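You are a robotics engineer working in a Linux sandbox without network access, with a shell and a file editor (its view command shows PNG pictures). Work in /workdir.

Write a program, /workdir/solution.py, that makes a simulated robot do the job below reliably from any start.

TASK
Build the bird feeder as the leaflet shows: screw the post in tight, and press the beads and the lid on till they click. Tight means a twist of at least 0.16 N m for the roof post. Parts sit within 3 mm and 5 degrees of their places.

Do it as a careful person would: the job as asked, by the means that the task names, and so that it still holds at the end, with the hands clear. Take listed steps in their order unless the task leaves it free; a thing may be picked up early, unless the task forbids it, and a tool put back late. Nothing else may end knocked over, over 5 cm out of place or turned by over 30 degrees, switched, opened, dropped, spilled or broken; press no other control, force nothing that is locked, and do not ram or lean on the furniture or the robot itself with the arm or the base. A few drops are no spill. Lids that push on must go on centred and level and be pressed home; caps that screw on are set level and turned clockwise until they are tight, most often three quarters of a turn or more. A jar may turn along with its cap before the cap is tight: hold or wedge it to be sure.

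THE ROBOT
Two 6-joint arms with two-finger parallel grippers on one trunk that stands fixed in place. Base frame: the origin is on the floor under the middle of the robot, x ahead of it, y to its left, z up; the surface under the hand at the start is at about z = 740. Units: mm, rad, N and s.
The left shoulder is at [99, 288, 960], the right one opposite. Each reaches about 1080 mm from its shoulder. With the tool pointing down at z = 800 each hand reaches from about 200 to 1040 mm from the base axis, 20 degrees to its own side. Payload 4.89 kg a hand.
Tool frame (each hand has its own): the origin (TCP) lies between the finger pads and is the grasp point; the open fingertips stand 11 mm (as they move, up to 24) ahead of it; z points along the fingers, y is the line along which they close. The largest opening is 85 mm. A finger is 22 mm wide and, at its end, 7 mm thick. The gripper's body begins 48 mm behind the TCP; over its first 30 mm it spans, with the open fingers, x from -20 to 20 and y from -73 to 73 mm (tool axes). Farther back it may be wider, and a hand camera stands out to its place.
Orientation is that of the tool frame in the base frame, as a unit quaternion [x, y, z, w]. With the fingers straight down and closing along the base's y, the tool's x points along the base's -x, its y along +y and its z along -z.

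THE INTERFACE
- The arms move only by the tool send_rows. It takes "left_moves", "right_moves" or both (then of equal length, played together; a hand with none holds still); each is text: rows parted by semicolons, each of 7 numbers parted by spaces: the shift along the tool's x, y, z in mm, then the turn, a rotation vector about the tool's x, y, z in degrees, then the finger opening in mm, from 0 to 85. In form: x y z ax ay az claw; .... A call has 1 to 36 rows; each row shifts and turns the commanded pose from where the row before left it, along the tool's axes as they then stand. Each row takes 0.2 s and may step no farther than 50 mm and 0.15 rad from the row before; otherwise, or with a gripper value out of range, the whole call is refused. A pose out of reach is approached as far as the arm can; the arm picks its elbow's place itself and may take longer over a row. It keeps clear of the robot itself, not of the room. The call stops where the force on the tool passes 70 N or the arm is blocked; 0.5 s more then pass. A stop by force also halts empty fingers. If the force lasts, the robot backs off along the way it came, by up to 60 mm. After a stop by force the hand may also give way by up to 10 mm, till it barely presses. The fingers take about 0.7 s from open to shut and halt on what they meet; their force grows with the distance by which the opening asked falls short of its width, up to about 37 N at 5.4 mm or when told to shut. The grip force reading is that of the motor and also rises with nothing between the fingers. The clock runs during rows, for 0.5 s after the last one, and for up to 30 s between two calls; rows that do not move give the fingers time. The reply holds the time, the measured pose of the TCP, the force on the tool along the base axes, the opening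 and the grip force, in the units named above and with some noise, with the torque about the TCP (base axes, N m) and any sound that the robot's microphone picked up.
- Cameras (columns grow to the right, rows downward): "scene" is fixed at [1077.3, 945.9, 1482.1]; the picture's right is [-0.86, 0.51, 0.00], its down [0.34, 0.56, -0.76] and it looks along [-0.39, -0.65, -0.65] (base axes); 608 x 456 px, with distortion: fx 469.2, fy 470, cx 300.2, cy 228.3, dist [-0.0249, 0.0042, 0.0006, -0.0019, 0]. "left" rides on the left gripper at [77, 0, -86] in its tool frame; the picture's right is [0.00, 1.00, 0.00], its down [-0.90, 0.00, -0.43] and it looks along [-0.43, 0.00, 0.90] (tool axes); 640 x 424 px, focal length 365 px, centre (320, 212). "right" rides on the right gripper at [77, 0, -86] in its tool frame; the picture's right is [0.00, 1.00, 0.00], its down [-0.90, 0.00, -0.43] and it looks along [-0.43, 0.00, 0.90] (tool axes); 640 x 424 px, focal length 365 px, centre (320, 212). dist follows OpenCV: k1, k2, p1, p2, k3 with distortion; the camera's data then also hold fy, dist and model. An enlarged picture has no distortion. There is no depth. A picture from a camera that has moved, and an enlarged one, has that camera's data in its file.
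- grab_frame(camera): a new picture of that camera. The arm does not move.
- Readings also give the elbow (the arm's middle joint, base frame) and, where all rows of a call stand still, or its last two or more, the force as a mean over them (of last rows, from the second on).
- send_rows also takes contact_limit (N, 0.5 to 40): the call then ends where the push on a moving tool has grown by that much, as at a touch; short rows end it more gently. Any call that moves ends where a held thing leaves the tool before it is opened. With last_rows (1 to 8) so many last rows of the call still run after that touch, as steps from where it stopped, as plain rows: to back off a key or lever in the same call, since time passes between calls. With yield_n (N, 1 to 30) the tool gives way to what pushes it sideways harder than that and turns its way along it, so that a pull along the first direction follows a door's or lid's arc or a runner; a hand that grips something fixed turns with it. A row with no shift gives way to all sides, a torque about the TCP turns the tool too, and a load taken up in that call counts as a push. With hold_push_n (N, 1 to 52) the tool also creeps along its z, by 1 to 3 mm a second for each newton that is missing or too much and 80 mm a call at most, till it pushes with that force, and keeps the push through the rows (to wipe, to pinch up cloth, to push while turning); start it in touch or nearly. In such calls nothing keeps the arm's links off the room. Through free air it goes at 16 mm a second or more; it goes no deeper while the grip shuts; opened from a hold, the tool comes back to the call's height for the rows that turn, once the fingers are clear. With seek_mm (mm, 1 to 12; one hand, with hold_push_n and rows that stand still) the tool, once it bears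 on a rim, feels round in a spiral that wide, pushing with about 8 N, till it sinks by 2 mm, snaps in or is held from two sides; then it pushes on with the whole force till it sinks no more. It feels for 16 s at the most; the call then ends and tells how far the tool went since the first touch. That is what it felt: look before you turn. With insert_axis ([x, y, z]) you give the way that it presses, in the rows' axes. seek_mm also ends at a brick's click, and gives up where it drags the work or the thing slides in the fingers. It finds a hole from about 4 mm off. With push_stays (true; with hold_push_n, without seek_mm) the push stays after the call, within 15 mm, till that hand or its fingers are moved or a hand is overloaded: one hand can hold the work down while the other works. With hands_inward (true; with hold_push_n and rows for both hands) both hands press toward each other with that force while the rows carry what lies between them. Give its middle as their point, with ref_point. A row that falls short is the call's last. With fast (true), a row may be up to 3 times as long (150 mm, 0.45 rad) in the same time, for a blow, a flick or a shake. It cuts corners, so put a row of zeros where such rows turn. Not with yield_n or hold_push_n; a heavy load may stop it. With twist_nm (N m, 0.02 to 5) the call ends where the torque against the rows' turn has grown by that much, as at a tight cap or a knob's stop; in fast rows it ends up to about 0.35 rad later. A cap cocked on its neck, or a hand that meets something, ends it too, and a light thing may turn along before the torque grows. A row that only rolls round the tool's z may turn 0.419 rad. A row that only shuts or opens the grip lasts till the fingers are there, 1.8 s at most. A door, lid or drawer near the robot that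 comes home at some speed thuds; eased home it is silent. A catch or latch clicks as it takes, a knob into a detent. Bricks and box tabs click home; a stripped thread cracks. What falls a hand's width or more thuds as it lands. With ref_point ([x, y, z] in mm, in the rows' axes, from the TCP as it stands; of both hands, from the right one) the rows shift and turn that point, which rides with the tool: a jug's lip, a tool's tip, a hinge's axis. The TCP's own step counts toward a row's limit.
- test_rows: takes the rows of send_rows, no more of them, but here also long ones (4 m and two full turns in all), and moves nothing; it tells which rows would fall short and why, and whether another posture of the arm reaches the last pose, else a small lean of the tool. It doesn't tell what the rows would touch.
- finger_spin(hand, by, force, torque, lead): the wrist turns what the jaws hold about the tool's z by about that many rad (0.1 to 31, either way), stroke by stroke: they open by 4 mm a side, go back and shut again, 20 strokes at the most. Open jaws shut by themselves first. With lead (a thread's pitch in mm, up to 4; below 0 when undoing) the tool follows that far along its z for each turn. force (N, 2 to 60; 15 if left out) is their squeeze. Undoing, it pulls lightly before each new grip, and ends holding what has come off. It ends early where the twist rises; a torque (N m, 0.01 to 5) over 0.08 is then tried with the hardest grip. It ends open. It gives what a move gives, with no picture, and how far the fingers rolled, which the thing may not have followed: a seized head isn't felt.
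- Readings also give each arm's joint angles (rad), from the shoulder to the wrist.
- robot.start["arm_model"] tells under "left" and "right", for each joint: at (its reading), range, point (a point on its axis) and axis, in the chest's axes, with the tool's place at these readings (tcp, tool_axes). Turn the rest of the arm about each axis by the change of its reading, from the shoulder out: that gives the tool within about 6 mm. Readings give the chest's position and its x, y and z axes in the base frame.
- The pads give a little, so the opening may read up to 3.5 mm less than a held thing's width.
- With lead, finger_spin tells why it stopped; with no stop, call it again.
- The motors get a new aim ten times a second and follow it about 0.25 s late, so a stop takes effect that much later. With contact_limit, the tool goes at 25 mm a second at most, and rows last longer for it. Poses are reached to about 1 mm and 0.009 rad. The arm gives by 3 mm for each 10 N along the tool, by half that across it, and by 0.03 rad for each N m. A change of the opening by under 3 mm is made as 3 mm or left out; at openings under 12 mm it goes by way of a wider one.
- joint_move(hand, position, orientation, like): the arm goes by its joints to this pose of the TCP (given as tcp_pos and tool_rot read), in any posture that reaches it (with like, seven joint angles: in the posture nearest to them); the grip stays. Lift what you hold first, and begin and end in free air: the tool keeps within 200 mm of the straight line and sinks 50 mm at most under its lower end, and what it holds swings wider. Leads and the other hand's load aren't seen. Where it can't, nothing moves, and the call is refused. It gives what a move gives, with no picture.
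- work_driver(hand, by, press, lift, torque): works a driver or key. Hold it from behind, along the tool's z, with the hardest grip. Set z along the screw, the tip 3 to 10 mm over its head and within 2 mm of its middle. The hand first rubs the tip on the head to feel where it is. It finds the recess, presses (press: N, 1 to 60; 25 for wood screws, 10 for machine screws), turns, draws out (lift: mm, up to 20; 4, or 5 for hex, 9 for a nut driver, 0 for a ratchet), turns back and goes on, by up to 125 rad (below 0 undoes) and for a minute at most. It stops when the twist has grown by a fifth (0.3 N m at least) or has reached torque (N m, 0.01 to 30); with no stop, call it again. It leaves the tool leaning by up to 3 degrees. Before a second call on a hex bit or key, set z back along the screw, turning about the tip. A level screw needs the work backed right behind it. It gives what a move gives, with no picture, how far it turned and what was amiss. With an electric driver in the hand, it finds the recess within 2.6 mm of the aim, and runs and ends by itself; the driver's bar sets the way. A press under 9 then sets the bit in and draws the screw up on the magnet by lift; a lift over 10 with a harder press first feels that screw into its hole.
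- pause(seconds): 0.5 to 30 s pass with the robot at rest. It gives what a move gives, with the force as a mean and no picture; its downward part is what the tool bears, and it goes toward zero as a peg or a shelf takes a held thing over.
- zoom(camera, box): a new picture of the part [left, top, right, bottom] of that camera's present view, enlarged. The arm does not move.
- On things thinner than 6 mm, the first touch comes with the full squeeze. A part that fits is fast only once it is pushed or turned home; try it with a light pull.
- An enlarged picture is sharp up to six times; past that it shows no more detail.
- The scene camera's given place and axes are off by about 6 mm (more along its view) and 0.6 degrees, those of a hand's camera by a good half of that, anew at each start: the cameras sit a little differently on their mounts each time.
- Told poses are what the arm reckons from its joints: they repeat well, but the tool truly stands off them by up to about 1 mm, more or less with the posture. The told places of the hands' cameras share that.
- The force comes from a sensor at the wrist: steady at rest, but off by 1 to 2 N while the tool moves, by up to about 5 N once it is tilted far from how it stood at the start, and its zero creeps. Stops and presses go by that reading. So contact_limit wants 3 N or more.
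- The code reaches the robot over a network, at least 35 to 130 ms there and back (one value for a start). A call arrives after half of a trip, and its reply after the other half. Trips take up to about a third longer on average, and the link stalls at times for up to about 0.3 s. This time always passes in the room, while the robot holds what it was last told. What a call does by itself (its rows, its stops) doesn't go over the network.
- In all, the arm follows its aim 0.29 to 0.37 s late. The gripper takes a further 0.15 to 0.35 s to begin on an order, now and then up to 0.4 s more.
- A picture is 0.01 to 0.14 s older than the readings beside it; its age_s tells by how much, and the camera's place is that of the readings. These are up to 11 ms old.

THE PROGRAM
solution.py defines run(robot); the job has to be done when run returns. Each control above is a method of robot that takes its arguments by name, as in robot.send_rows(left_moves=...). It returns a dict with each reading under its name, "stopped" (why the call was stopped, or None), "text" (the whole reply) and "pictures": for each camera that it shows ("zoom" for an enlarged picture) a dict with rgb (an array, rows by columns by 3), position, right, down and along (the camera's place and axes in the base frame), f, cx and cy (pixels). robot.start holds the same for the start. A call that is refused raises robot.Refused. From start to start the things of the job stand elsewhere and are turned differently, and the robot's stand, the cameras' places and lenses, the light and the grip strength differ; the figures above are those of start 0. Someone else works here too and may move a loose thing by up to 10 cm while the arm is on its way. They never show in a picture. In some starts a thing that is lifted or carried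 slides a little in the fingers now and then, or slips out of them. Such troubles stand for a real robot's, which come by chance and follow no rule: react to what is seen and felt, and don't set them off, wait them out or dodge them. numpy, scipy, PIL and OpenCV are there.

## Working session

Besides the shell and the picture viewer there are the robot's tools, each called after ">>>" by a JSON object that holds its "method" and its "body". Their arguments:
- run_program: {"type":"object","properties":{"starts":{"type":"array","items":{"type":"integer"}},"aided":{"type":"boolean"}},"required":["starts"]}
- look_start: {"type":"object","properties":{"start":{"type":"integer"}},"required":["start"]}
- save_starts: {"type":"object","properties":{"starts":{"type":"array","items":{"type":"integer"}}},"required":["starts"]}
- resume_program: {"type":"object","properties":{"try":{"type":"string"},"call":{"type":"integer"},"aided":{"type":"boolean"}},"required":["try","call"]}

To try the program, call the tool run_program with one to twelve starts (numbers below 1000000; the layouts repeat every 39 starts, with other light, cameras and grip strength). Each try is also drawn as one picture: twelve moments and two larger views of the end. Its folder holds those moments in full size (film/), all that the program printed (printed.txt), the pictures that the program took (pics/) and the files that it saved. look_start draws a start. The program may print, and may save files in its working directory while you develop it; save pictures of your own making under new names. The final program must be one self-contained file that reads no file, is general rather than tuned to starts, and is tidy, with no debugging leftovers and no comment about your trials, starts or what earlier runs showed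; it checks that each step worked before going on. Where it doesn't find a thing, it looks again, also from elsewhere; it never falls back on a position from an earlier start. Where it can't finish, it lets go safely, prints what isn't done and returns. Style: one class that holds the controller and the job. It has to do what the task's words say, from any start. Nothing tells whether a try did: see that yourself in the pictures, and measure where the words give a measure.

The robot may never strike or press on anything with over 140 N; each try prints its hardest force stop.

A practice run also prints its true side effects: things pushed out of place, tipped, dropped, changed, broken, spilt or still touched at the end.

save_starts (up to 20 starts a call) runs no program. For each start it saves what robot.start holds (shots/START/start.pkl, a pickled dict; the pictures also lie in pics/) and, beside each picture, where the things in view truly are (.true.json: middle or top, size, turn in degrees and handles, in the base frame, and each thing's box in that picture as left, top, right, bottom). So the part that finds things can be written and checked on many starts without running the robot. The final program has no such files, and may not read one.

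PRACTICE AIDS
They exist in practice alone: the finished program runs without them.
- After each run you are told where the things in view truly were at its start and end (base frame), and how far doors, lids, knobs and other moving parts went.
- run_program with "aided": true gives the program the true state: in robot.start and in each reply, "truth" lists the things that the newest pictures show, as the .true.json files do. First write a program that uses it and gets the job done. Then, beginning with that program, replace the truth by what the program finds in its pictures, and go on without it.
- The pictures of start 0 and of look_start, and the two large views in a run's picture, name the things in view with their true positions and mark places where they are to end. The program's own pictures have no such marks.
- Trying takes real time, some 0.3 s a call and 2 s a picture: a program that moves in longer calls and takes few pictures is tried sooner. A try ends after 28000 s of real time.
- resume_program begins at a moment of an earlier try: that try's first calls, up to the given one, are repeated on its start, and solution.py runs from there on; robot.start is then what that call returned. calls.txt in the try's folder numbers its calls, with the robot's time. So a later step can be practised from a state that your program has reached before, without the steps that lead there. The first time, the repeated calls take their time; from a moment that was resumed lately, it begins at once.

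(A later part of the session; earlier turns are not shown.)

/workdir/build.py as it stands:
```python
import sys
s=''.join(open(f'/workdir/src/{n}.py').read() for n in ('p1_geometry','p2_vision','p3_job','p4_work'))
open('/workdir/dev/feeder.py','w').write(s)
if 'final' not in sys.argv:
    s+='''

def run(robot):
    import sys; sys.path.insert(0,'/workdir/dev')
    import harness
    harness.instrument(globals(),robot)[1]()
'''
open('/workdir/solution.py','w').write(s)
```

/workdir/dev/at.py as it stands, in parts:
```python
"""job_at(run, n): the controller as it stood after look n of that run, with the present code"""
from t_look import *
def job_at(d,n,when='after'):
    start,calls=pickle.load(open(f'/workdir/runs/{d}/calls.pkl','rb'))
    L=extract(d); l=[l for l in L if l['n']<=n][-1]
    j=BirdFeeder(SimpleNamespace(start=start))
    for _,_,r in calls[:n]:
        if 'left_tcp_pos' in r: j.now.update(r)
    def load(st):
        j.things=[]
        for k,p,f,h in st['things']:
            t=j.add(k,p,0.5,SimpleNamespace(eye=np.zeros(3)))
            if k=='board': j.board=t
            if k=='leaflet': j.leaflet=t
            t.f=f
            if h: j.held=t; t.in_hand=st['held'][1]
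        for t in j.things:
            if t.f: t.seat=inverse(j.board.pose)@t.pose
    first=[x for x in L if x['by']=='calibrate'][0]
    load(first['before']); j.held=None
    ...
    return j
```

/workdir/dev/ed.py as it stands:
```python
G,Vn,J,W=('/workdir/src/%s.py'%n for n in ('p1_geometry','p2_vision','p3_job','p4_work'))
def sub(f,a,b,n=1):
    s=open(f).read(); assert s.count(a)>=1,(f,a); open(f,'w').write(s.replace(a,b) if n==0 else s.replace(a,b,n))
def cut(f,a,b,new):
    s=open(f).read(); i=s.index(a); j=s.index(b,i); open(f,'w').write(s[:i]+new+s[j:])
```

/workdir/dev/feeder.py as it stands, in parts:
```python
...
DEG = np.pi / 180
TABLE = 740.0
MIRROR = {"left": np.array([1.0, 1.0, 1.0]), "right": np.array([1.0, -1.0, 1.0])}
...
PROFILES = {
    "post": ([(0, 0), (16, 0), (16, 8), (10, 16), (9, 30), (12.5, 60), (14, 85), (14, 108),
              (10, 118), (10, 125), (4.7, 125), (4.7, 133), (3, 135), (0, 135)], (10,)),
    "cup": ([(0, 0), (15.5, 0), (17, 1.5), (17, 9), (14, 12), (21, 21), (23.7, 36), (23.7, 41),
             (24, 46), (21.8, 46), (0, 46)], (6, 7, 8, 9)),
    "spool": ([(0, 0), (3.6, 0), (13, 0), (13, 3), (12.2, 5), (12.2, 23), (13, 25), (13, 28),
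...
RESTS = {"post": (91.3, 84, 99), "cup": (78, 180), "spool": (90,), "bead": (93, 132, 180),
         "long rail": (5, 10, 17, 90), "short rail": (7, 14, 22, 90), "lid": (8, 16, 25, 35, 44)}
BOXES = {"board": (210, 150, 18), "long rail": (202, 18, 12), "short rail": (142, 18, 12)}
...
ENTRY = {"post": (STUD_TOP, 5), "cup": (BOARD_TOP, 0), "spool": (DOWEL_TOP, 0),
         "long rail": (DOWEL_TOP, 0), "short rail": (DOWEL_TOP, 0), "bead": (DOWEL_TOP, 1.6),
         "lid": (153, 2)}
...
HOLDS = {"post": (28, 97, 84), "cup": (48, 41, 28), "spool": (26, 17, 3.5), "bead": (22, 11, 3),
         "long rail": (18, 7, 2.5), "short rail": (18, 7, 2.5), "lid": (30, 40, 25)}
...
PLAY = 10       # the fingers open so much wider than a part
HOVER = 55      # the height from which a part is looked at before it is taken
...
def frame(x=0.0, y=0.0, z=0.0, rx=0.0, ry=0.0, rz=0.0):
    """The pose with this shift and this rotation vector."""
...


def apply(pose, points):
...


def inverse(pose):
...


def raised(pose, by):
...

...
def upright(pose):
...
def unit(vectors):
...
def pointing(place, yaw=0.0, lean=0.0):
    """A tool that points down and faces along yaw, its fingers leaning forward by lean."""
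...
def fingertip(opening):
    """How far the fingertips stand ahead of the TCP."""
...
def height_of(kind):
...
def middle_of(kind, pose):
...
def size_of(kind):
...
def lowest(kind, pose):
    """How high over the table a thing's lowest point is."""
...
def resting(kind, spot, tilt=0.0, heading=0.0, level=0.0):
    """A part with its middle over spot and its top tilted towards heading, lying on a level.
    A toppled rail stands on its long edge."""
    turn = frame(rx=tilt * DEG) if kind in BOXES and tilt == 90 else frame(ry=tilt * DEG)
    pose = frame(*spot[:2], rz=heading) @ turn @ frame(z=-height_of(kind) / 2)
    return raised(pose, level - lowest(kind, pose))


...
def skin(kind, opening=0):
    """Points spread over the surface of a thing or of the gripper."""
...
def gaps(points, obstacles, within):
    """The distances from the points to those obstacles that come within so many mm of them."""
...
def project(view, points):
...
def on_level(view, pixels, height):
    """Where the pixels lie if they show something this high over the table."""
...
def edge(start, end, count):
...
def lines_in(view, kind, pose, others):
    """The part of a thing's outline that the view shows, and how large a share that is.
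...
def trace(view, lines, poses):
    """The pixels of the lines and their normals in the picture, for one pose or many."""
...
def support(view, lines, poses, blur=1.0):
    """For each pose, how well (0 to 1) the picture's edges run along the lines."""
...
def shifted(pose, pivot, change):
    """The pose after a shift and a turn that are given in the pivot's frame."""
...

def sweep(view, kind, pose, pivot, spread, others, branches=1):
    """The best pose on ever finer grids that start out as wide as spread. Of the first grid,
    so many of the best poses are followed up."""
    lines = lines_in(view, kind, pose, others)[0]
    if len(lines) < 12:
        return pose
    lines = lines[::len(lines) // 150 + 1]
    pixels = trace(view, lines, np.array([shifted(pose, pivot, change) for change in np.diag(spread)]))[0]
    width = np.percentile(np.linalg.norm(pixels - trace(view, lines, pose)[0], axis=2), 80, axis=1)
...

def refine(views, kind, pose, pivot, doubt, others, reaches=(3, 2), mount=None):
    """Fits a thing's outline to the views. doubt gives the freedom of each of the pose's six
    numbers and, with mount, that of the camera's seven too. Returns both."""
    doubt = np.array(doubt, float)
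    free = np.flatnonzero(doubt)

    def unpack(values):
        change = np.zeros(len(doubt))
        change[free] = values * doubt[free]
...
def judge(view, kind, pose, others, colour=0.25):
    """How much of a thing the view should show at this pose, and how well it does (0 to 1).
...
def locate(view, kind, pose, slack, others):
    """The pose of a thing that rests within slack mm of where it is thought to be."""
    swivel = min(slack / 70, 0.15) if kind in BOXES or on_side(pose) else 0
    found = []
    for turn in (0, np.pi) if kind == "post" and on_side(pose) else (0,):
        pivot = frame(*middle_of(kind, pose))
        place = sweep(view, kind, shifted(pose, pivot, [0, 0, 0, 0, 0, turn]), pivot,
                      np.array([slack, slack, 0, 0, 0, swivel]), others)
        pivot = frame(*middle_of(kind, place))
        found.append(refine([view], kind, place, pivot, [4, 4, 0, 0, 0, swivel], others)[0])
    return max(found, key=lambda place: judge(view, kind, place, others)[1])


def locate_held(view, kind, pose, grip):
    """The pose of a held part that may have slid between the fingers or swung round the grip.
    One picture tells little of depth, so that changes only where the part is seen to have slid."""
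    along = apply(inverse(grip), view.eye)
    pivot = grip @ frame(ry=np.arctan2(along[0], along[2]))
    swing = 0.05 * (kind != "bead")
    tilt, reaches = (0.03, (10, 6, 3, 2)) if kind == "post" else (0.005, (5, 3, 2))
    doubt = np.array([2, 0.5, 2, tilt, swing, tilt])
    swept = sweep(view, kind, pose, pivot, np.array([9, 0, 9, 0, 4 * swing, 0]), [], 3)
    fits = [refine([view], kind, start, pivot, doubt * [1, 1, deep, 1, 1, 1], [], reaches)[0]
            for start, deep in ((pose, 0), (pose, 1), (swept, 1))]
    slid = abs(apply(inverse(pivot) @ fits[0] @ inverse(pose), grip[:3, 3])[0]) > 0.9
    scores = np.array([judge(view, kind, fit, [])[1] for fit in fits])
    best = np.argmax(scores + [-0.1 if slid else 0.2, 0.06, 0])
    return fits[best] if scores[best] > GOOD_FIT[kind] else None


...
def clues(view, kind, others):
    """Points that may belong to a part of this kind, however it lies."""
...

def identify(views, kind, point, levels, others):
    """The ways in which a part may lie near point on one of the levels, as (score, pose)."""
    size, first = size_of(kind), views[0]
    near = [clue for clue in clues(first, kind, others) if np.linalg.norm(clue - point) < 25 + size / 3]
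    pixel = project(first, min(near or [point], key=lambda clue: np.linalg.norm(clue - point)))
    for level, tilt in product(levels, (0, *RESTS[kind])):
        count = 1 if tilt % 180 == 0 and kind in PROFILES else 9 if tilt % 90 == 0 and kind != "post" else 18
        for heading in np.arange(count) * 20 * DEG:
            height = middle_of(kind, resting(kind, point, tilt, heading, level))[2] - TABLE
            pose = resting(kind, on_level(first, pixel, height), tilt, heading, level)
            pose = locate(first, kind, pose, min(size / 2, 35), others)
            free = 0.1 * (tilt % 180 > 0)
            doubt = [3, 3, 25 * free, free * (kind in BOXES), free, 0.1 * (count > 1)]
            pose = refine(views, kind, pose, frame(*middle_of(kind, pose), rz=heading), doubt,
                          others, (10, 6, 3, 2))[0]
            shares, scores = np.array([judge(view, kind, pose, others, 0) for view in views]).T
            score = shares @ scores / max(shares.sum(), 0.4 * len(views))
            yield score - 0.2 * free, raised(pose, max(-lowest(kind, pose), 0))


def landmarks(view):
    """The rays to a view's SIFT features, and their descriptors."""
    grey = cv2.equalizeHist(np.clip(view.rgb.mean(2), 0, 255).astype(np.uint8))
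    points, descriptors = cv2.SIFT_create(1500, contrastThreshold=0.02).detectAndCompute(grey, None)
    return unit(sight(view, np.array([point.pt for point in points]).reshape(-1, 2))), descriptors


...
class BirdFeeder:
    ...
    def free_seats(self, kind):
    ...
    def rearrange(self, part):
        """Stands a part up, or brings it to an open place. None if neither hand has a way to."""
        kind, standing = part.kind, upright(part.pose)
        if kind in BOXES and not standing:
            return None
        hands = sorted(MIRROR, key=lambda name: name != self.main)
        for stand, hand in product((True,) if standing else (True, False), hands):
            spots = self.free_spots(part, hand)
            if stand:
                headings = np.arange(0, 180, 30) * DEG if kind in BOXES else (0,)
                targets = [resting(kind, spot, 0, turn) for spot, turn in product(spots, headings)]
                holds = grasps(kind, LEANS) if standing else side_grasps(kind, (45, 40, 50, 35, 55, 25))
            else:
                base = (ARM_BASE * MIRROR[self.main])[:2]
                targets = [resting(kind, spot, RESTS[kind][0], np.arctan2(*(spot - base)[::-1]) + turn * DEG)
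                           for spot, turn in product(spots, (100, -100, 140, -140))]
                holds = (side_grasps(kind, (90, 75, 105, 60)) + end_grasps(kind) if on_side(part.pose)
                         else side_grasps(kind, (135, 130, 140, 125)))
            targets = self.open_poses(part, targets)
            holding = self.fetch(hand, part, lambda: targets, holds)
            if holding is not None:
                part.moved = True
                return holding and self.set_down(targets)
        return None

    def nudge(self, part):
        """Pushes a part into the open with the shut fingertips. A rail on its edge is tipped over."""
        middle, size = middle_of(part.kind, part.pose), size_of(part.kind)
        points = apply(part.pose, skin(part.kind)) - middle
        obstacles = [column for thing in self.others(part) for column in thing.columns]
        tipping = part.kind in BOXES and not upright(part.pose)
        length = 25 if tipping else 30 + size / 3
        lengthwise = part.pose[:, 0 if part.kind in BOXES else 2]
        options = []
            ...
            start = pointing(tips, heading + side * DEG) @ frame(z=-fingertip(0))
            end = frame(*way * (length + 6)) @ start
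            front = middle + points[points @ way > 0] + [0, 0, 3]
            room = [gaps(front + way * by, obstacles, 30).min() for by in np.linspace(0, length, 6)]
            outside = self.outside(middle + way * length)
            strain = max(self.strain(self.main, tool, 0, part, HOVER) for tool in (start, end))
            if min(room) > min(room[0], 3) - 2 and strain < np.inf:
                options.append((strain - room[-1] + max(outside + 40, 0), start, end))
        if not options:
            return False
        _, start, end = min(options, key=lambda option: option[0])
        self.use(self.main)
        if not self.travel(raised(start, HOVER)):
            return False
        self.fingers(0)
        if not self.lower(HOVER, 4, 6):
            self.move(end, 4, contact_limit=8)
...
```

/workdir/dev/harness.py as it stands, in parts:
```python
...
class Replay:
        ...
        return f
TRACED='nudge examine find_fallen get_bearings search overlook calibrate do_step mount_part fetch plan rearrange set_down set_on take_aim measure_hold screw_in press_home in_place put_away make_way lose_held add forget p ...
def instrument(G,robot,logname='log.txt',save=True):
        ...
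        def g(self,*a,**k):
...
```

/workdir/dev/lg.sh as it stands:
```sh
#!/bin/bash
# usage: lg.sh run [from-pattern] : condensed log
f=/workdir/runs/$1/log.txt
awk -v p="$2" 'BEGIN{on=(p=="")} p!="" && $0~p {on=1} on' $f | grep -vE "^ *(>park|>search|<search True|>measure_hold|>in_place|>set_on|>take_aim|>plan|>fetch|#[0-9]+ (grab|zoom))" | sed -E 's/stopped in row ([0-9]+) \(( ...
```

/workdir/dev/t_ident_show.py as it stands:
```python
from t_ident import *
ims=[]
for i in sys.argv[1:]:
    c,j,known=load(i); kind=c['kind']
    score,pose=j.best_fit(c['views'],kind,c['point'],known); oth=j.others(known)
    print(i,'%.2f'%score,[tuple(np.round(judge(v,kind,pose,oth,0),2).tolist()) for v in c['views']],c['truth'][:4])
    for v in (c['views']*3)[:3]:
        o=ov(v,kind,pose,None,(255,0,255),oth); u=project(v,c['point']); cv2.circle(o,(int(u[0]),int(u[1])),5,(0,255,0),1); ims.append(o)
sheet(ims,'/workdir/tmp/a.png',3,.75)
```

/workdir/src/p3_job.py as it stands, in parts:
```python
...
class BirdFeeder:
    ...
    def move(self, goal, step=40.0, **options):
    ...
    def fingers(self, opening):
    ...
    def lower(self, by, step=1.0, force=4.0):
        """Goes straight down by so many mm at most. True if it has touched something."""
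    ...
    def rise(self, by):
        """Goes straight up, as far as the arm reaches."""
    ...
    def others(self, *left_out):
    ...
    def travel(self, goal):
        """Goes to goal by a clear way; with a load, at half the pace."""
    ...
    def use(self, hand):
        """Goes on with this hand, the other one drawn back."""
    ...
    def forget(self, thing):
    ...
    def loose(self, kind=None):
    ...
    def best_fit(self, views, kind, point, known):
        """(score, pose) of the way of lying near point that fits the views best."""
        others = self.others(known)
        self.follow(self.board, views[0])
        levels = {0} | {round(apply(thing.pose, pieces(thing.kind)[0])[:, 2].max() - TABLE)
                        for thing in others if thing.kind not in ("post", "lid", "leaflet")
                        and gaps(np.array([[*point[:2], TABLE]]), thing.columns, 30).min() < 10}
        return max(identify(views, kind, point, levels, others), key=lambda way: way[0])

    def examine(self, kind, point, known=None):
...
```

View /workdir/tmp/a.png

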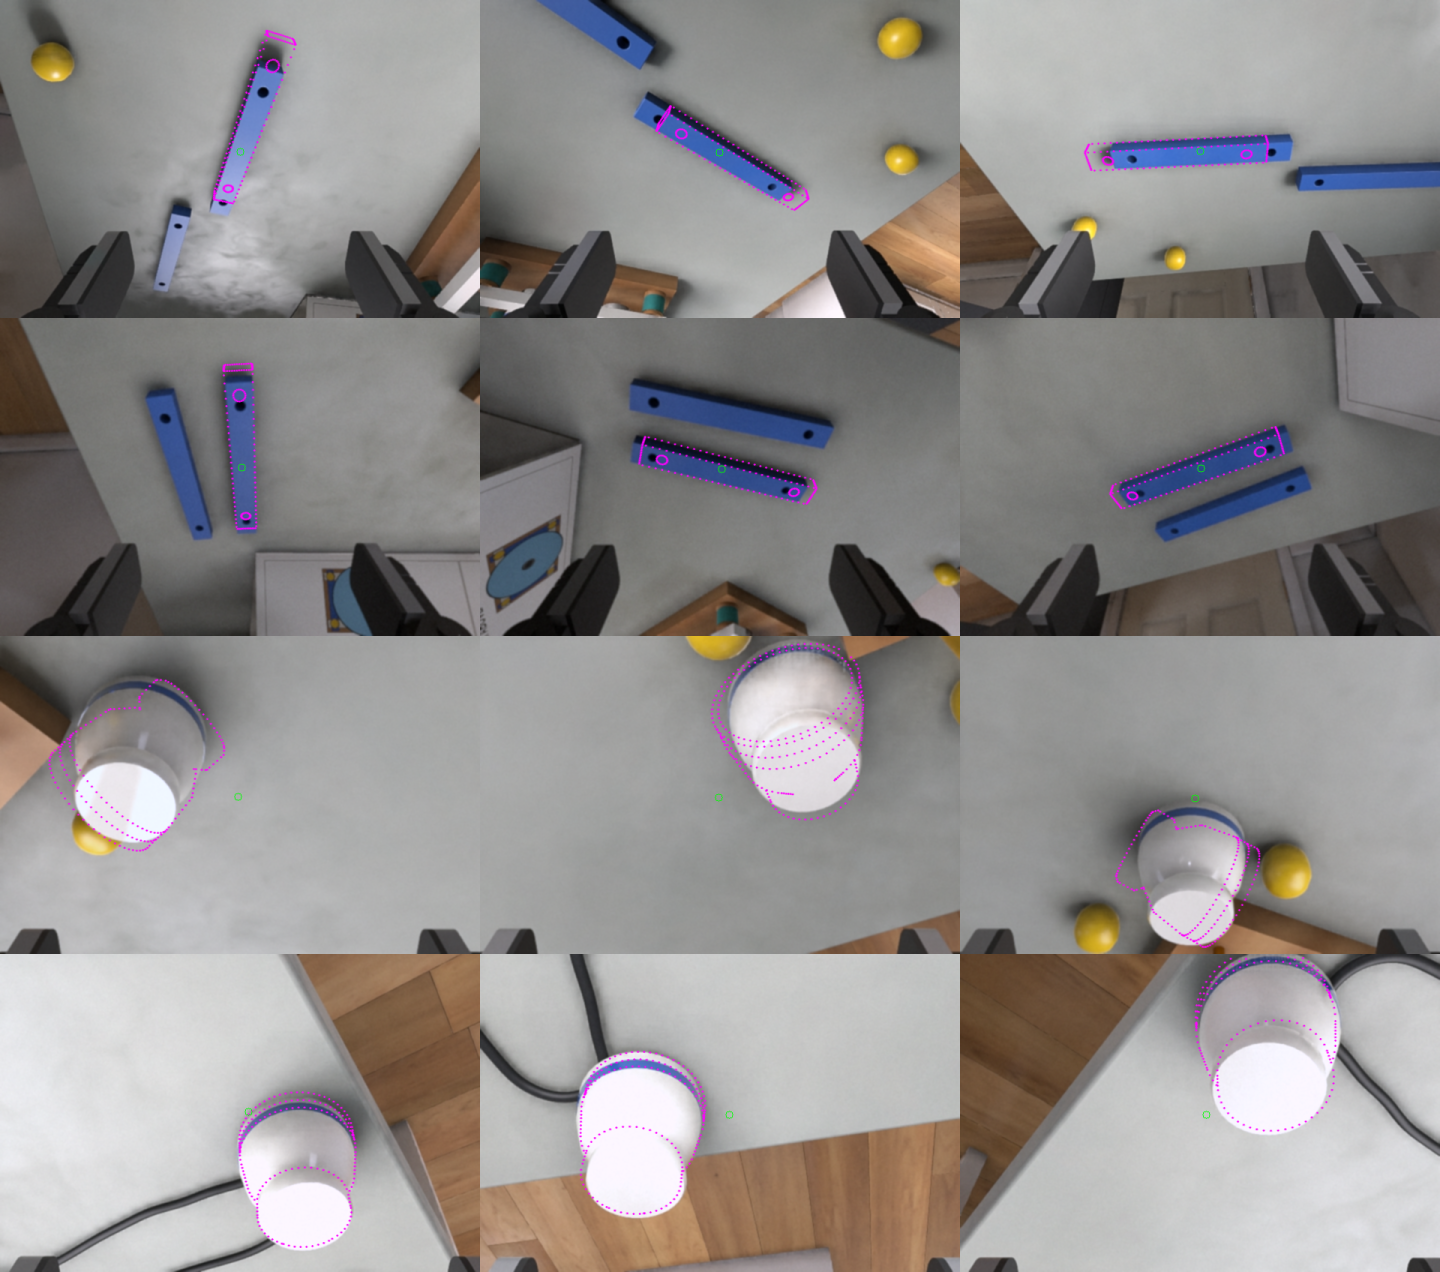

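```bash
cd /workdir/dev; cp -r ../src ../tmp/src_026; python3 - <<'E'
from ed import *
cut(Vn,'def sweep(','def refine(','''def sweep(views, kind, pose, pivot, spread, others, branches=1):
    """The best pose on ever finer grids that start out as wide as spread. Of the first grid,
    so many of the best poses are followed up."""
    shown = [(view, lines_in(view, kind, pose, others)[0]) for view in views]
    shown = [(view, lines[::len(lines) // 150 + 1]) for view, lines in shown if len(lines) >= 12]
    if not shown:
        return pose
    ends = np.array([shifted(pose, pivot, change) for change in np.diag(spread)])
    shifts = np.hstack([trace(*pair, ends)[0] - trace(*pair, pose)[0] for pair in shown])
    width, step = np.percentile(np.linalg.norm(shifts, axis=2), 80, axis=1), 1.0
    while np.prod(2 * np.round(width / step) + 1) > 800 * branches:
        step *= 1.2
    counts = np.round(width / step).astype(int)
    cells = np.array(list(product(*(range(-n, n + 1) for n in counts))))
    grid = cells / np.maximum(counts, 1)
    changes = np.tile(np.eye(4), (len(grid), 1, 1))
    changes[:, :3, 3] = (grid * spread)[:, :3]
    changes[:, :3, :3] = Rotation.from_rotvec((grid * spread)[:, 3:]).as_matrix()
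    poses = pivot @ changes @ inverse(pivot) @ pose
    scores = sum(support(*pair, poses, float(np.round(step))) for pair in shown)
    scores *= 1 - 0.04 * (grid**2).sum(1)
    if step < 1.5:
        return poses[scores.argmax()]
    found, finer = [], spread * np.minimum(1.5 * step / (width + 1e-9), 1)
    for _ in range(branches):
        best = scores.argmax()
        scores[np.abs(cells - cells[best]).max(1) < 3] = 0
        found.append(sweep(views, kind, poses[best], pivot, finer, others))
    if branches == 1:
        return found[0]
    return max(found, key=lambda place: judge(views[0], kind, place, others)[1])


''')
sub(Vn,'place = sweep(view, kind, shifted','place = sweep([view], kind, shifted')
sub(Vn,'swept = sweep(view, kind','swept = sweep([view], kind')
cut(Vn,'def identify(','def landmarks(','''def rough_poses(views, kind, point, levels, others):
    """The poses in which a part may lie near point on one of the levels."""
    size, rays = size_of(kind), []
    for view in views:
        near = [clue for clue in clues(view, kind, others)
                if np.linalg.norm(np.cross(clue - point, unit(clue - view.eye))) < 25 + size / 3]
        nearest = min(near or [point], key=lambda clue: np.linalg.norm(clue - point))
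        rays.append((view, project(view, nearest)))
    for level, tilt in product(levels, (0, *RESTS[kind])):
        reversible = tilt % 90 == 0 and kind != "post"
        count = 1 if tilt % 180 == 0 and kind in PROFILES else 9 if reversible else 18
        for heading in np.arange(count) * 20 * DEG:
            height = middle_of(kind, resting(kind, point, tilt, heading, level))[2] - TABLE
            spot = np.mean([on_level(*ray, height) for ray in rays], axis=0)
            pose = resting(kind, spot, tilt, heading, level)
            slack = min(size / 2, 30)
            yield sweep(views, kind, pose, frame(*middle_of(kind, pose)),
                        np.array([slack, slack, 0, 0, 0, 0.17 * (count > 1)]), others)


def identify(views, kind, poses, others):
    """(score, pose) of the best fit to the views that one of the rough poses leads to."""
    def rate(pose):
        shares, scores = np.array([judge(view, kind, pose, others, 0) for view in views]).T
        return shares @ scores / max(shares.sum(), 0.4 * len(views))

    fits = []
    for pose in sorted(poses, key=rate)[-10:]:
        free = 0.1 * (abs(pose[2, 2]) < 0.999)
        turning = kind in BOXES or free > 0
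        lengthwise = pose[:3, 0 if kind in BOXES else 2]
        for slide in (size_of(kind) / 4, 4):
            pivot = frame(*middle_of(kind, pose), rz=np.arctan2(lengthwise[1], lengthwise[0]))
            pose = sweep(views, kind, pose, pivot, np.array([slide, 0, 0, 0, 0, 0]), others)
            doubt = [3, 3, 25 * free, free * (kind in BOXES), free, 0.1 * turning]
            pose = refine(views, kind, pose, pivot, doubt, others, (10, 6, 3, 2))[0]
            fits.append((rate(pose) - 0.2 * free, raised(pose, max(-lowest(kind, pose), 0))))
    return max(fits, key=lambda fit: fit[0])


''')
sub(J,'''        return max(identify(views, kind, point, levels, others), key=lambda way: way[0])
''','''        poses = [raised(seat, ENTRY[kind][1]) for seat in self.free_seats(kind)]
        poses += [*rough_poses(views, kind, point, levels, others), *([known.pose] if known else [])]
        return identify(views, kind, poses, others)
''')
sub(G,'''    A toppled rail stands on its long edge."""
    turn = frame(rx=tilt * DEG) if kind in BOXES and tilt == 90 else frame(ry=tilt * DEG)
''','''    From 90 degrees on, a rail stands on its long edge."""
    on_edge = 90 * (kind in BOXES and tilt >= 90)
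    turn = frame(ry=(tilt - on_edge) * DEG) @ frame(rx=on_edge * DEG)
''')
sub(G,'''         "long rail": (5, 10, 17, 90), "short rail": (7, 14, 22, 90), "lid": (8, 16, 25, 35, 44)}''','''         "long rail": (5, 10, 17, 90, 97), "short rail": (7, 14, 22, 90, 100),
         "lid": (8, 16, 25, 35, 44)}''')
E
cd ..; python3 build.py; cd dev; time python3 t_ident.py 02615:378 02611:525 02616:261 0262:201 0262:42 0262:478 02611:267
```

```text
ok 02611:267 cup 0.78 [720, 173, 774] t0 e0.5 | [719, 173, 774] 0 7s
ok 02611:525 short rail* 0.76 [531, -92, 746] t0 e0.7 | [530, -92, 746] 0 12s
ok 02615:378 short rail* 0.73 [561, 83, 746] t0 e1.9 | [563, 84, 746] 0 12s
MISS 02616:261 cup 0.26 [716, 379, 763] t180 e4.6 | [718, 375, 763] 180 5s
ok 0262:201 cup 0.43 [909, 654, 763] t180 e2.9 | [907, 654, 765] 174 5s
ok 0262:42 post* 0.70 [481, 191, 755] t91 e1.2 | [481, 191, 754] 90 9s
ok 0262:478 short rail 0.67 [594, 193, 764] t94 e0.3 | [594, 193, 764] 94 11s
Counter({'ok': 6, 'MISS': 1})
real	0m33.912s
user	1m2.324s
sys	0m0.438s
```

```bash
cd /workdir/dev; python3 t_ident_show.py 02616:261 02616:273
```

```text
02616:261 0.26 [(1.0, 0.18), (1.0, 0.41), (1.0, 0.2)] [([653.0, 190.0, 774.0], 0, -91.0), ([718.0, 375.0, 763.0], 180, 94.0)]
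02616:273 0.62 [(1.0, 0.54), (0.9, 0.63), (1.0, 0.69)] [([653.0, 190.0, 774.0], 0, -91.0), ([718.0, 375.0, 763.0], 180, 94.0)]
```

View /workdir/tmp/a.png

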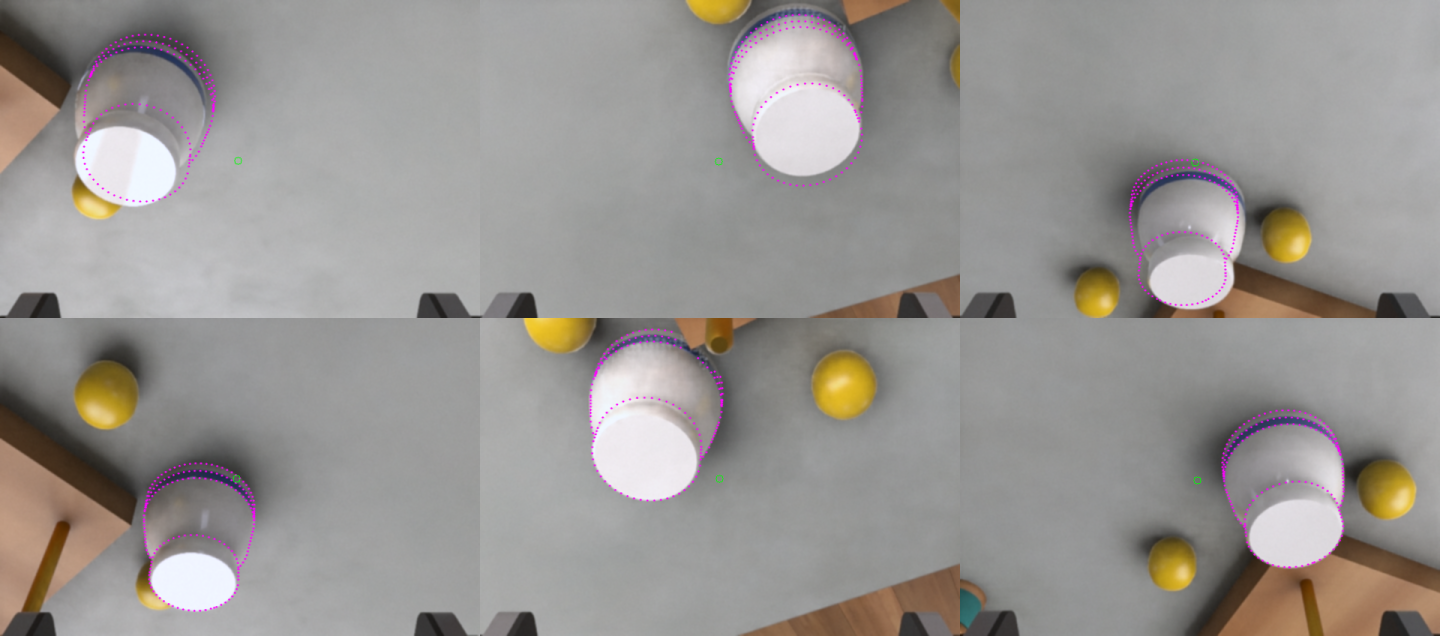

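```bash
cd /workdir/dev; python3 - <<'E'
from ed import *
sub(Vn,'''        for slide in (size_of(kind) / 4, 4):
''','''        for slide in ((size_of(kind) / 4, 0), (6, 6)):
''')
sub(Vn,'np.array([slide, 0, 0, 0, 0, 0])','np.array([*slide, 0, 0, 0, 0])')
E
cd ..; python3 build.py; cd dev;  (time python3 t_ident.py all) > ../tmp/ident1.txt 2>&1; cat ../tmp/ident1.txt
```

```text
FALSE+ 02611:622 bead 0.73 [612, 78, 823] t0
FALSE+ 02611:716 bead 0.51 [612, 78, 823] t0
FALSE+ 0262:341 spool 0.63 [424, 109, 754] t0
FALSE+ 0262:364 spool 0.63 [563, 308, 754] t0
FALSE+ 0262:384 spool 0.64 [801, 490, 754] t0
Counter({'ok': 81, 'none': 21, 'FALSE+': 5})

real	7m34.783s
user	14m51.547s
sys	0m2.260s
```

```bash
cd /workdir/dev; python3 - <<'E'
from ed import *
sub(W,'''        if kind in BOXES and not standing:
            return None
''','''        if kind in BOXES and not standing:
            return self.tip_over(part)
''')
cut(W,'    def nudge(','        if not options:','''    def tip_over(self, rail):
        """Lays a rail flat that stands on its edge. None if there is no room for that."""
        thickness, options = height_of(rail.kind), []
        axis = rail.pose @ frame(z=thickness / 2, rx=-np.sign(rail.pose[2, 1]) * np.pi / 2)
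        for along, turn, roll in product((0, 25, -25, 45, -45), (0, np.pi), (50, -50)):
            start = axis @ pointing((along, 0, 1), turn) @ frame(z=-fingertip(thickness))
            end = raised(shifted(start, axis, [0, 0, 0, roll * DEG, 0, 0]), 8)
            strain = sum(self.strain(self.main, tool, thickness + PLAY, rail, HOVER)
                         for tool in (start, end))
            options.append((strain + abs(along) / 20, start, end))
        strain, start, end = min(options, key=lambda option: option[0])
        if strain == np.inf:
            return None
        self.use(self.main)
        self.opening[self.hand] = thickness + PLAY
        if self.travel(raised(start, HOVER)) and not self.lower(HOVER, 4, 6):
            self.fingers(0)
            self.move(raised(self.tool, 8), 4)
            self.move(end, 4, contact_limit=8)
            self.fingers(thickness + PLAY)
            self.move(self.tool @ frame(z=-20), 4)
        self.rise(HOVER)
        self.forget(rail)
        return True

    def nudge(self, part):
        """Pushes a part into the open with the shut fingertips."""
        middle, length = middle_of(part.kind, part.pose), 30 + size_of(part.kind) / 3
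        points = apply(part.pose, skin(part.kind)) - middle
        obstacles = [column for thing in self.others(part) for column in thing.columns]
        options = []
        for heading, side in product(np.arange(0, 360, 15) * DEG, (90, -90)):
            way, across = frame(rz=heading)[:3, :2].T
            back = (points @ way)[np.abs(points @ across) < 11].min()
            tips = middle + way * (back - 13) + [0, 0, points[:, 2].min() + 3]
            start = pointing(tips, heading + side * DEG) @ frame(z=-fingertip(0))
            end = frame(*way * (length + 6)) @ start
            front = middle + points[points @ way > 0] + [0, 0, 3]
            room = [gaps(front + way * by, obstacles, 30).min() for by in np.linspace(0, length, 6)]
            outside = self.outside(middle + way * length)
            strain = max(self.strain(self.main, tool, 0, part, HOVER) for tool in (start, end))
            if min(room) > min(room[0], 3) - 2 and strain < np.inf:
                options.append((strain - room[-1] + max(outside + 40, 0), start, end))
''')
E
cd ..; python3 build.py; cd dev; python3 - <<'E'
from at import *
j=job_at('026_start15',287); r=[t for t in j.loose('long rail') if not upright(t.pose)][0]
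log=[]
j.use=lambda h:None
j.travel=lambda g:(print('travel',g.round(2)),True)[1]
j.lower=lambda *a:False
j.fingers=lambda o:None
j.move=lambda g,*a,**k:print('move',g[:3,3].round(1),g[:3,2].round(2))
j.rise=lambda b:None
print(r.pose.round(2)); print(j.tip_over(r))
E
grep -n "nudge" harness.py | head -2; sed -i "s/TRACED='nudge /TRACED='tip_over nudge /" harness.py
```

```text
39:TRACED='nudge examine find_fallen get_bearings search overlook calibrate do_step mount_part fetch plan rearrange set_down set_on take_aim measure_hold screw_in press_home in_place put_away make_way lose_held add forget park'.split()Traceback (most recent call last):
  File "<stdin>", line 2, in <module>
IndexError: list index out of range
```

```bash
cd /workdir/dev; python3 - <<'E'
from at import *
j=job_at('026_start15',287,'before'); r=[t for t in j.loose('long rail') if not upright(t.pose)][0]
log=[]
j.use=lambda h:None
j.travel=lambda g:(print('travel',g.round(2)),True)[1]
j.lower=lambda *a:False
j.fingers=lambda o:None
j.move=lambda g,*a,**k:print('move',g[:3,3].round(1),g[:3,2].round(2))
j.rise=lambda b:None
print(r.pose.round(2)); print(j.tip_over(r))
E
```

```text
[[-8.0000e-01 -1.0000e-02  6.1000e-01  6.7108e+02]
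 [ 6.1000e-01 -1.0000e-02  8.0000e-01  1.0261e+02]
 [ 0.0000e+00  1.0000e+00  2.0000e-02  7.4919e+02]
 [ 0.0000e+00  0.0000e+00  0.0000e+00  1.0000e+00]]
travel [[-8.0000e-01  6.1000e-01  1.0000e-02  6.7452e+02]
 [ 6.1000e-01  8.0000e-01  1.0000e-02  1.0704e+02]
 [ 0.0000e+00  2.0000e-02 -1.0000e+00  8.2958e+02]
 [ 0.0000e+00  0.0000e+00  0.0000e+00  1.0000e+00]]
move [879. 494. 850.] [ 0. -0. -1.]
move [662.8  91.8 773.2] [ 0.47  0.62 -0.63]
move [879. 494. 862.] [ 0. -0. -1.]
True
```

```bash
cd /workdir/dev; cat > mkresume2.py <<'E'
"""mkresume2.py RUN n [when]: stores the job's state after call n for resume_program"""
from at import *
j=job_at(sys.argv[1],int(sys.argv[2]),sys.argv[3] if len(sys.argv)>3 else 'after')
j.parked={h for h in MIRROR if h!=j.hand}; j.dropped=True
pickle.dump({k:v for k,v in j.__dict__.items() if k!='robot'},open('/workdir/tmp/resume.pkl','wb'))
print([(t.kind,t.seat is not None) for t in j.things])
E
python3 mkresume2.py 026_start15 287 before; cat > hook.py <<'E'
do0=D.do_step
def do_step(self,kind):
    if kind=='short rail': raise RuntimeError('enough')
    do0(self,kind)
D.do_step=do_step
E
cd ..; python3 build.py
```

```text
[('post', True), ('bead', False), ('spool', True), ('short rail', False), ('short rail', False), ('spool', True), ('long rail', False), ('board', False), ('lid', False), ('bead', False), ('bead', False), ('bead', False), ('cup', True), ('leaflet', False), ('cup', True), ('spool', True), ('spool', True), ('long rail', False)]
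```

>>> {"method": "resume_program", "body": {"try": "026_start15", "call": 287, "aided": true}}

```text
start 15: the program ran to its end; ended at 1007 s after 62 calls; force stops 0; side effects: none; picture: runs/027_start15/film.png
truly, at the start (base frame, mm): feeder board middle [788.0, 256.0, 780.0], turned -34.0 degrees; seed cup middle [885.0, 511.0, 763.0], turned 119.0 degrees; seed cup middle [956.0, 599.0, 763.0], turned 132.0 degrees; thread spool middle [638.0, 166.0, 754.0], turned -104.0 degrees; thread spool middle [529.0, -2.0, 754.0], turned -180.0 degrees; thread spool middle [547.0, -76.0, 754.0], turned -51.0 degrees; thread spool middle [392.0, 53.0, 754.0], turned 154.0 degrees; long rail middle [631.0, 78.0, 746.0], turned -46.0 degrees; long rail middle [704.0, -49.0, 746.0], turned -45.0 degrees; short rail middle [563.0, 84.0, 746.0], turned 130.0 degrees; short rail middle [634.0, -56.0, 746.0], turned -51.0 degrees; roof post middle [739.0, 434.0, 807.0], turned 130.0 degrees; wooden bead middle [824.0, 426.0, 751.0], turned 131.0 degrees; wooden bead middle [683.0, 140.0, 751.0], turned -72.0 degrees; wooden bead middle [436.0, 25.0, 751.0], turned -172.0 degrees; wooden bead middle [423.0, 122.0, 751.0], turned -13.0 degrees
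truly, at the end (base frame, mm): feeder board middle [788.0, 256.0, 780.0], turned -35.0 degrees; seed cup middle [750.0, 283.0, 774.0], turned 96.0 degrees; seed cup middle [826.0, 231.0, 774.0], turned -128.0 degrees; thread spool middle [687.0, 260.0, 772.0], turned -63.0 degrees; thread spool middle [888.0, 252.0, 772.0], turned -117.0 degrees; thread spool middle [826.0, 162.0, 772.0], turned 63.0 degrees; thread spool middle [750.0, 351.0, 772.0], turned -90.0 degrees; long rail middle [756.0, 211.0, 792.0], turned -35.0 degrees; long rail middle [819.0, 302.0, 792.0], turned -35.0 degrees; short rail middle [563.0, 84.0, 746.0], turned 130.0 degrees; short rail middle [634.0, -56.0, 746.0], turned -51.0 degrees; roof post middle [788.0, 256.0, 826.0], turned 119.0 degrees; wooden bead middle [824.0, 426.0, 751.0], turned 131.0 degrees; wooden bead middle [881.0, 496.0, 751.0], turned -101.0 degrees; wooden bead middle [436.0, 25.0, 751.0], turned -172.0 degrees; wooden bead middle [423.0, 122.0, 751.0], turned -13.0 degrees
Stopped: enough. Not fitted: short rail, bead, lid.
```

```bash
cd /workdir; W=140 dev/lg.sh 027_start15 | grep -vE "^ *#" | head -30;  grep -A9 ">tip_over" runs/027_start15/log.txt | cut -c1-140; cat > dev/hook.py <<'E'
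SEED=5; PROB={'bead':.9,'short rail':.4,'post':.3,'lid':.9}
exec(open('/workdir/dev/hook_drop.py').read())
E
```

```text
>do_step post
<do_step None #0
>do_step cup
<do_step None #0
>do_step spool
<do_step None #0
>do_step long rail
 >mount_part long rail<671.1 102.6 749.2 y-210.3 t89.1>
 <mount_part None #0
 >make_way long rail<671.1 102.6 749.2 y-210.3 t89.1>
  >rearrange long rail<671.1 102.6 749.2 y-210.3 t89.1>
   >tip_over long rail<671.1 102.6 749.2 y-210.3 t89.1>
    >forget long rail<671.1 102.6 749.2 y-210.3 t89.1>
   <tip_over True #8
  <rearrange True #8
 <make_way True #8
  >find_fallen long rail
  <find_fallen False #8
  >overlook [671.08, 102.61, 740.0] 0 480
  >find_fallen long rail
   >examine long rail [663.1, 121.71, 760.0]
    >add long rail <673.4 105.6 749.3 y-212.1 t88.2> 0.00 view
   <examine True #16 long rail [677, 110, 749] t88
  <find_fallen True #16
 >mount_part long rail<673.4 105.6 749.3 y-212.1 t88.2>
 <mount_part None #16
 >make_way long rail<673.4 105.6 749.3 y-212.1 t88.2>
  >rearrange long rail<673.4 105.6 749.3 y-212.1 t88.2>
   >tip_over long rail<673.4 105.6 749.3 y-212.1 t88.2>
    >forget long rail<673.4 105.6 749.3 y-212.1 t88.2>
   >tip_over long rail<671.1 102.6 749.2 y-210.3 t89.1>
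    >park
    #1 l t836 n21  p[674.0, 108.0, 829.8] F[0.0, -0.1, 0.6] T0.01 o21.9 
    #2 l t840 n15 {'contact_limit': 6} p[673.8, 107.3, 774.8] F[0.4, -0.4, 1.2] T0.02 o21.9 
    #3 l t841 n1  p[673.8, 107.3, 774.9] F[0.3, -0.2, 1.3] T0.02 o11.9 
    #4 l t843 n4  p[673.6, 107.3, 782.9] F[0.6, -0.4, 0.1] T0.01 o11.9 
    #5 l t845 n8 {'contact_limit': 8} p[663.0, 92.2, 773.2] F[2.6, -0.8, -0.2] T0.29 o11.9 
    #6 l t846 n1  p[662.9, 92.3, 773.1] F[2.1, -0.7, -0.3] T0.26 o21.9 
    #7 l t848 n7  p[653.1, 79.6, 785.7] F[2.2, -1.0, -0.5] T0.27 o21.9 
    #8 l t850 n4  p[653.4, 79.8, 840.6] F[1.9, -0.9, -0.4] T0.24 o21.6 
--
   >tip_over long rail<673.4 105.6 749.3 y-212.1 t88.2>
    >park
    #17 l t891 n21  p[676.5, 110.1, 829.4] F[1.0, -0.6, 0.9] T0.01 o21.9 
    #18 l t894 n15 {'contact_limit': 6} p[676.3, 110.4, 775.0] F[1.0, 0.0, 0.6] T0.02 o21.9 
    #19 l t896 n1  p[676.3, 110.4, 775.0] F[1.0, -0.1, 0.4] T0.02 o11.9 
    #20 l t897 n3  p[676.3, 110.4, 783.0] F[1.2, -0.5, 0.0] T0.01 o11.9 
    #21 l t899 n8 {'contact_limit': 8} p[665.5, 94.5, 773.4] F[2.0, -0.9, -0.2] T0.27 o11.9 
    #22 l t901 n1  p[665.5, 94.5, 773.3] F[2.4, -0.7, 0.1] T0.3 o21.9 
    #23 l t902 n6  p[655.7, 81.9, 785.7] F[2.8, -0.8, -0.2] T0.32 o21.9 
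    #24 l t904 n4  p[655.8, 82.2, 840.3] F[2.4, -1.0, -0.3] T0.31 o21.9 
```

```bash
cd /workdir; grep -E "<examine|<tip_over|<mount" runs/027_start15/log.txt | cut -c1-140; cd dev; python3 - <<'E'
from ed import *
cut(W,'        for along, turn, roll in product((0, 25','            strain = sum(self.strain(self.main, tool, thick','''        for along, turn, side in product((0, 25, -25, 45, -45), (0, np.pi), (1, -1)):
            start = axis @ pointing((along, 0, 4), turn) @ frame(z=-fingertip(thickness))
            lower_edge = axis @ frame(y=-side * thickness / 2, z=-HOLDS[rail.kind][0] / 2)
            end = raised(shifted(start, lower_edge, [0, 0, 0, side * 45 * DEG, 0, 0]), 1)
''')
sub(W,'''            self.move(raised(self.tool, 8), 4)
            self.move(end, 4, contact_limit=8)
            self.fingers(thickness + PLAY)
''','''            self.move(raised(end, 4), 4)
            self.lower(4, force=3)
            self.fingers(thickness + 4)
''')
E
cat > hook.py <<'E'
do0=D.do_step
def do_step(self,kind):
    if kind=='short rail': raise RuntimeError('enough')
    do0(self,kind)
D.do_step=do_step
E
cd ..; python3 build.py; sed -n '/def tip_over/,/def nudge/p' src/p4_work.py
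```

```text
 <mount_part None #0 (0.0s)
   <tip_over True #8 (0.2s)
   <examine True #16 long rail [677, 110, 749] t88 (13.4s)
 <mount_part None #16 (0.0s)
   <tip_over True #24 (0.1s)
 <examine True #32 long rail [687, 122, 746] t0 (13.5s)
 <mount_part True #45 (3.3s)
 <mount_part True #62 (2.9s)
    def tip_over(self, rail):
        """Lays a rail flat that stands on its edge. None if there is no room for that."""
        thickness, options = height_of(rail.kind), []
        axis = rail.pose @ frame(z=thickness / 2, rx=-np.sign(rail.pose[2, 1]) * np.pi / 2)
        for along, turn, side in product((0, 25, -25, 45, -45), (0, np.pi), (1, -1)):
            start = axis @ pointing((along, 0, 4), turn) @ frame(z=-fingertip(thickness))
            lower_edge = axis @ frame(y=-side * thickness / 2, z=-HOLDS[rail.kind][0] / 2)
            end = raised(shifted(start, lower_edge, [0, 0, 0, side * 45 * DEG, 0, 0]), 1)
            strain = sum(self.strain(self.main, tool, thickness + PLAY, rail, HOVER)
                         for tool in (start, end))
            options.append((strain + abs(along) / 20, start, end))
        strain, start, end = min(options, key=lambda option: option[0])
        if strain == np.inf:
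            return None
        self.use(self.main)
        self.opening[self.hand] = thickness + PLAY
        if self.travel(raised(start, HOVER)) and not self.lower(HOVER, 4, 6):
            self.fingers(0)
            self.move(raised(end, 4), 4)
            self.lower(4, force=3)
            self.fingers(thickness + 4)
            self.move(self.tool @ frame(z=-20), 4)
        self.rise(HOVER)
        self.forget(rail)
        return True

    def nudge(self, part):
```

>>> {"method": "resume_program", "body": {"try": "026_start15", "call": 287, "aided": true}}

```text
start 15: the program ran to its end; ended at 1062 s after 78 calls; force stops 0; side effects: none; picture: runs/028_start15/film.png
truly, at the start (base frame, mm): feeder board middle [788.0, 256.0, 780.0], turned -34.0 degrees; seed cup middle [885.0, 511.0, 763.0], turned 119.0 degrees; seed cup middle [956.0, 599.0, 763.0], turned 132.0 degrees; thread spool middle [638.0, 166.0, 754.0], turned -104.0 degrees; thread spool middle [529.0, -2.0, 754.0], turned -180.0 degrees; thread spool middle [547.0, -76.0, 754.0], turned -51.0 degrees; thread spool middle [392.0, 53.0, 754.0], turned 154.0 degrees; long rail middle [631.0, 78.0, 746.0], turned -46.0 degrees; long rail middle [704.0, -49.0, 746.0], turned -45.0 degrees; short rail middle [563.0, 84.0, 746.0], turned 130.0 degrees; short rail middle [634.0, -56.0, 746.0], turned -51.0 degrees; roof post middle [739.0, 434.0, 807.0], turned 130.0 degrees; wooden bead middle [824.0, 426.0, 751.0], turned 131.0 degrees; wooden bead middle [683.0, 140.0, 751.0], turned -72.0 degrees; wooden bead middle [436.0, 25.0, 751.0], turned -172.0 degrees; wooden bead middle [423.0, 122.0, 751.0], turned -13.0 degrees
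truly, at the end (base frame, mm): feeder board middle [788.0, 256.0, 780.0], turned -35.0 degrees; seed cup middle [750.0, 283.0, 774.0], turned 96.0 degrees; seed cup middle [826.0, 231.0, 774.0], turned -128.0 degrees; thread spool middle [686.0, 260.0, 772.0], turned -63.0 degrees; thread spool middle [888.0, 252.0, 772.0], turned -117.0 degrees; thread spool middle [825.0, 162.0, 772.0], turned 63.0 degrees; thread spool middle [750.0, 351.0, 772.0], turned -90.0 degrees; long rail middle [756.0, 211.0, 792.0], turned -35.0 degrees; long rail middle [819.0, 302.0, 792.0], turned -35.0 degrees; short rail middle [563.0, 84.0, 746.0], turned 130.0 degrees; short rail middle [634.0, -56.0, 746.0], turned -51.0 degrees; roof post middle [788.0, 256.0, 826.0], turned 119.0 degrees; wooden bead middle [824.0, 426.0, 751.0], turned 131.0 degrees; wooden bead middle [881.0, 496.0, 751.0], turned -101.0 degrees; wooden bead middle [436.0, 25.0, 751.0], turned -172.0 degrees; wooden bead middle [423.0, 122.0, 751.0], turned -13.0 degrees
Stopped: enough. Not fitted: short rail, bead, lid.
```

```bash
cd /workdir; grep -E "<examine|<tip_over|<mount" runs/028_start15/log.txt | cut -c1-140; grep -A9 ">tip_over" runs/028_start15/log.txt | cut -c1-140; cat > dev/hook.py <<'E'
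SEED=5; PROB={'bead':.9,'short rail':.4,'post':.3,'lid':.9}
exec(open('/workdir/dev/hook_drop.py').read())
E
```

```text
 <mount_part None #0 (0.0s)
   <tip_over True #8 (0.2s)
   <examine True #16 long rail [674, 106, 750] t87 (11.9s)
 <mount_part None #16 (0.0s)
   <tip_over True #24 (0.1s)
   <examine True #32 long rail [674, 105, 749] t88 (12.5s)
 <mount_part None #32 (0.0s)
   <tip_over True #40 (0.1s)
 <examine True #48 long rail [665, 96, 746] t0 (12.4s)
 <mount_part True #64 (3.1s)
 <mount_part True #78 (2.7s)
   >tip_over long rail<671.1 102.6 749.2 y-210.3 t89.1>
    >park
    #1 l t836 n21  p[674.0, 107.7, 831.4] F[-0.2, -0.3, 0.9] T0.0 o21.9 
    #2 l t840 n15 {'contact_limit': 6} p[674.2, 107.9, 778.1] F[1.0, -0.7, 1.1] T0.02 o21.9 
    #3 l t841 n1  p[674.1, 107.7, 777.2] F[0.9, -0.5, 0.6] T0.02 o11.9 
    #4 l t844 n9  p[657.6, 84.4, 775.6] F[2.1, -0.3, -0.1] T0.22 o11.9 
    #5 l t846 n6 {'contact_limit': 3} p[657.5, 84.4, 771.9] F[2.1, -0.9, -0.4] T0.24 o11.9 
    #6 l t848 n1  p[657.5, 84.4, 771.9] F[1.8, -0.5, -0.3] T0.2 o15.7 
    #7 l t850 n7  p[648.9, 73.5, 785.5] F[1.8, -0.5, 0.1] T0.18 o15.9 
    #8 l t851 n4  p[648.7, 73.6, 840.2] F[1.7, -0.6, -0.4] T0.18 o15.7 
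--
   >tip_over long rail<670.3 100.8 749.2 y-214.7 t86.9>
    >park
    #17 l t890 n21  p[708.8, 76.3, 832.8] F[0.6, -0.4, 0.7] T0.02 o21.6 
    #18 l t894 n15 {'contact_limit': 6} p[708.9, 76.4, 777.8] F[0.9, -0.2, 0.6] T0.02 o21.6 
    #19 l t895 n1  p[708.8, 76.4, 778.1] F[1.5, -0.7, 0.5] T0.03 o11.9 
    #20 l t898 n9  p[726.5, 99.9, 777.7] F[0.5, -1.4, 1.9] T-0.1 o11.9 
    #21 l t899 n5 {'contact_limit': 3} p[726.6, 99.9, 773.5] F[0.3, -1.1, 1.8] T-0.07 o11.9 
    #22 l t901 n1  p[726.6, 100.0, 773.5] F[0.2, -1.1, 1.8] T-0.06 o15.9 
    #23 l t903 n7  p[734.4, 110.3, 788.4] F[0.3, -1.1, 1.1] T-0.06 o15.9 
    #24 l t904 n4  p[734.5, 110.3, 843.3] F[0.1, -1.0, 1.1] T-0.05 o15.9 
--
   >tip_over long rail<670.0 100.7 749.2 y-214.1 t87.7>
    >park
    #33 l t944 n21  p[653.2, 119.3, 833.0] F[0.7, -0.7, 0.9] T0.02 o21.6 
    #34 l t948 n15 {'contact_limit': 6} p[653.6, 119.4, 778.9] F[0.4, -0.7, 0.6] T0.02 o21.6 
    #35 l t949 n1  p[653.6, 119.4, 779.1] F[0.9, -0.5, 0.9] T0.03 o11.9 
    #36 l t952 n9  p[636.0, 97.4, 774.4] F[2.2, -0.8, -0.5] T0.27 o11.9 
    #37 l t954 n5 {'contact_limit': 3} p[636.4, 97.6, 771.2] F[2.3, -1.0, 1.1] T0.26 o11.9 stopped in row 5 (left hand): the force on the to
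    #38 l t955 n1  p[636.3, 97.6, 771.2] F[1.9, -1.0, 0.4] T0.25 o16.5 
    #39 l t957 n7  p[627.3, 85.6, 785.1] F[2.3, -0.8, -0.9] T0.26 o16.5 
    #40 l t958 n4  p[627.5, 85.8, 839.8] F[2.1, -1.0, 0.0] T0.27 o16.5 
```

```bash
cd /workdir/dev; python3 - <<'E'
from ed import *
sub(W,'side * 45 * DEG, 0, 0]), 1)','side * 50 * DEG, 0, 0]), 4)')
sub(W,'''            self.move(raised(end, 4), 4)
            self.lower(4, force=3)
''','''            self.move(end, 4)
            self.lower(10, force=3)
''')
E
cp hook.py hook_next.py; cat > hook.py <<'E'
def mount_part(self,part):
    if upright(part.pose): raise RuntimeError('enough')
D.mount_part=mount_part
E
cd ..; python3 build.py
```

```text
(no output)
```

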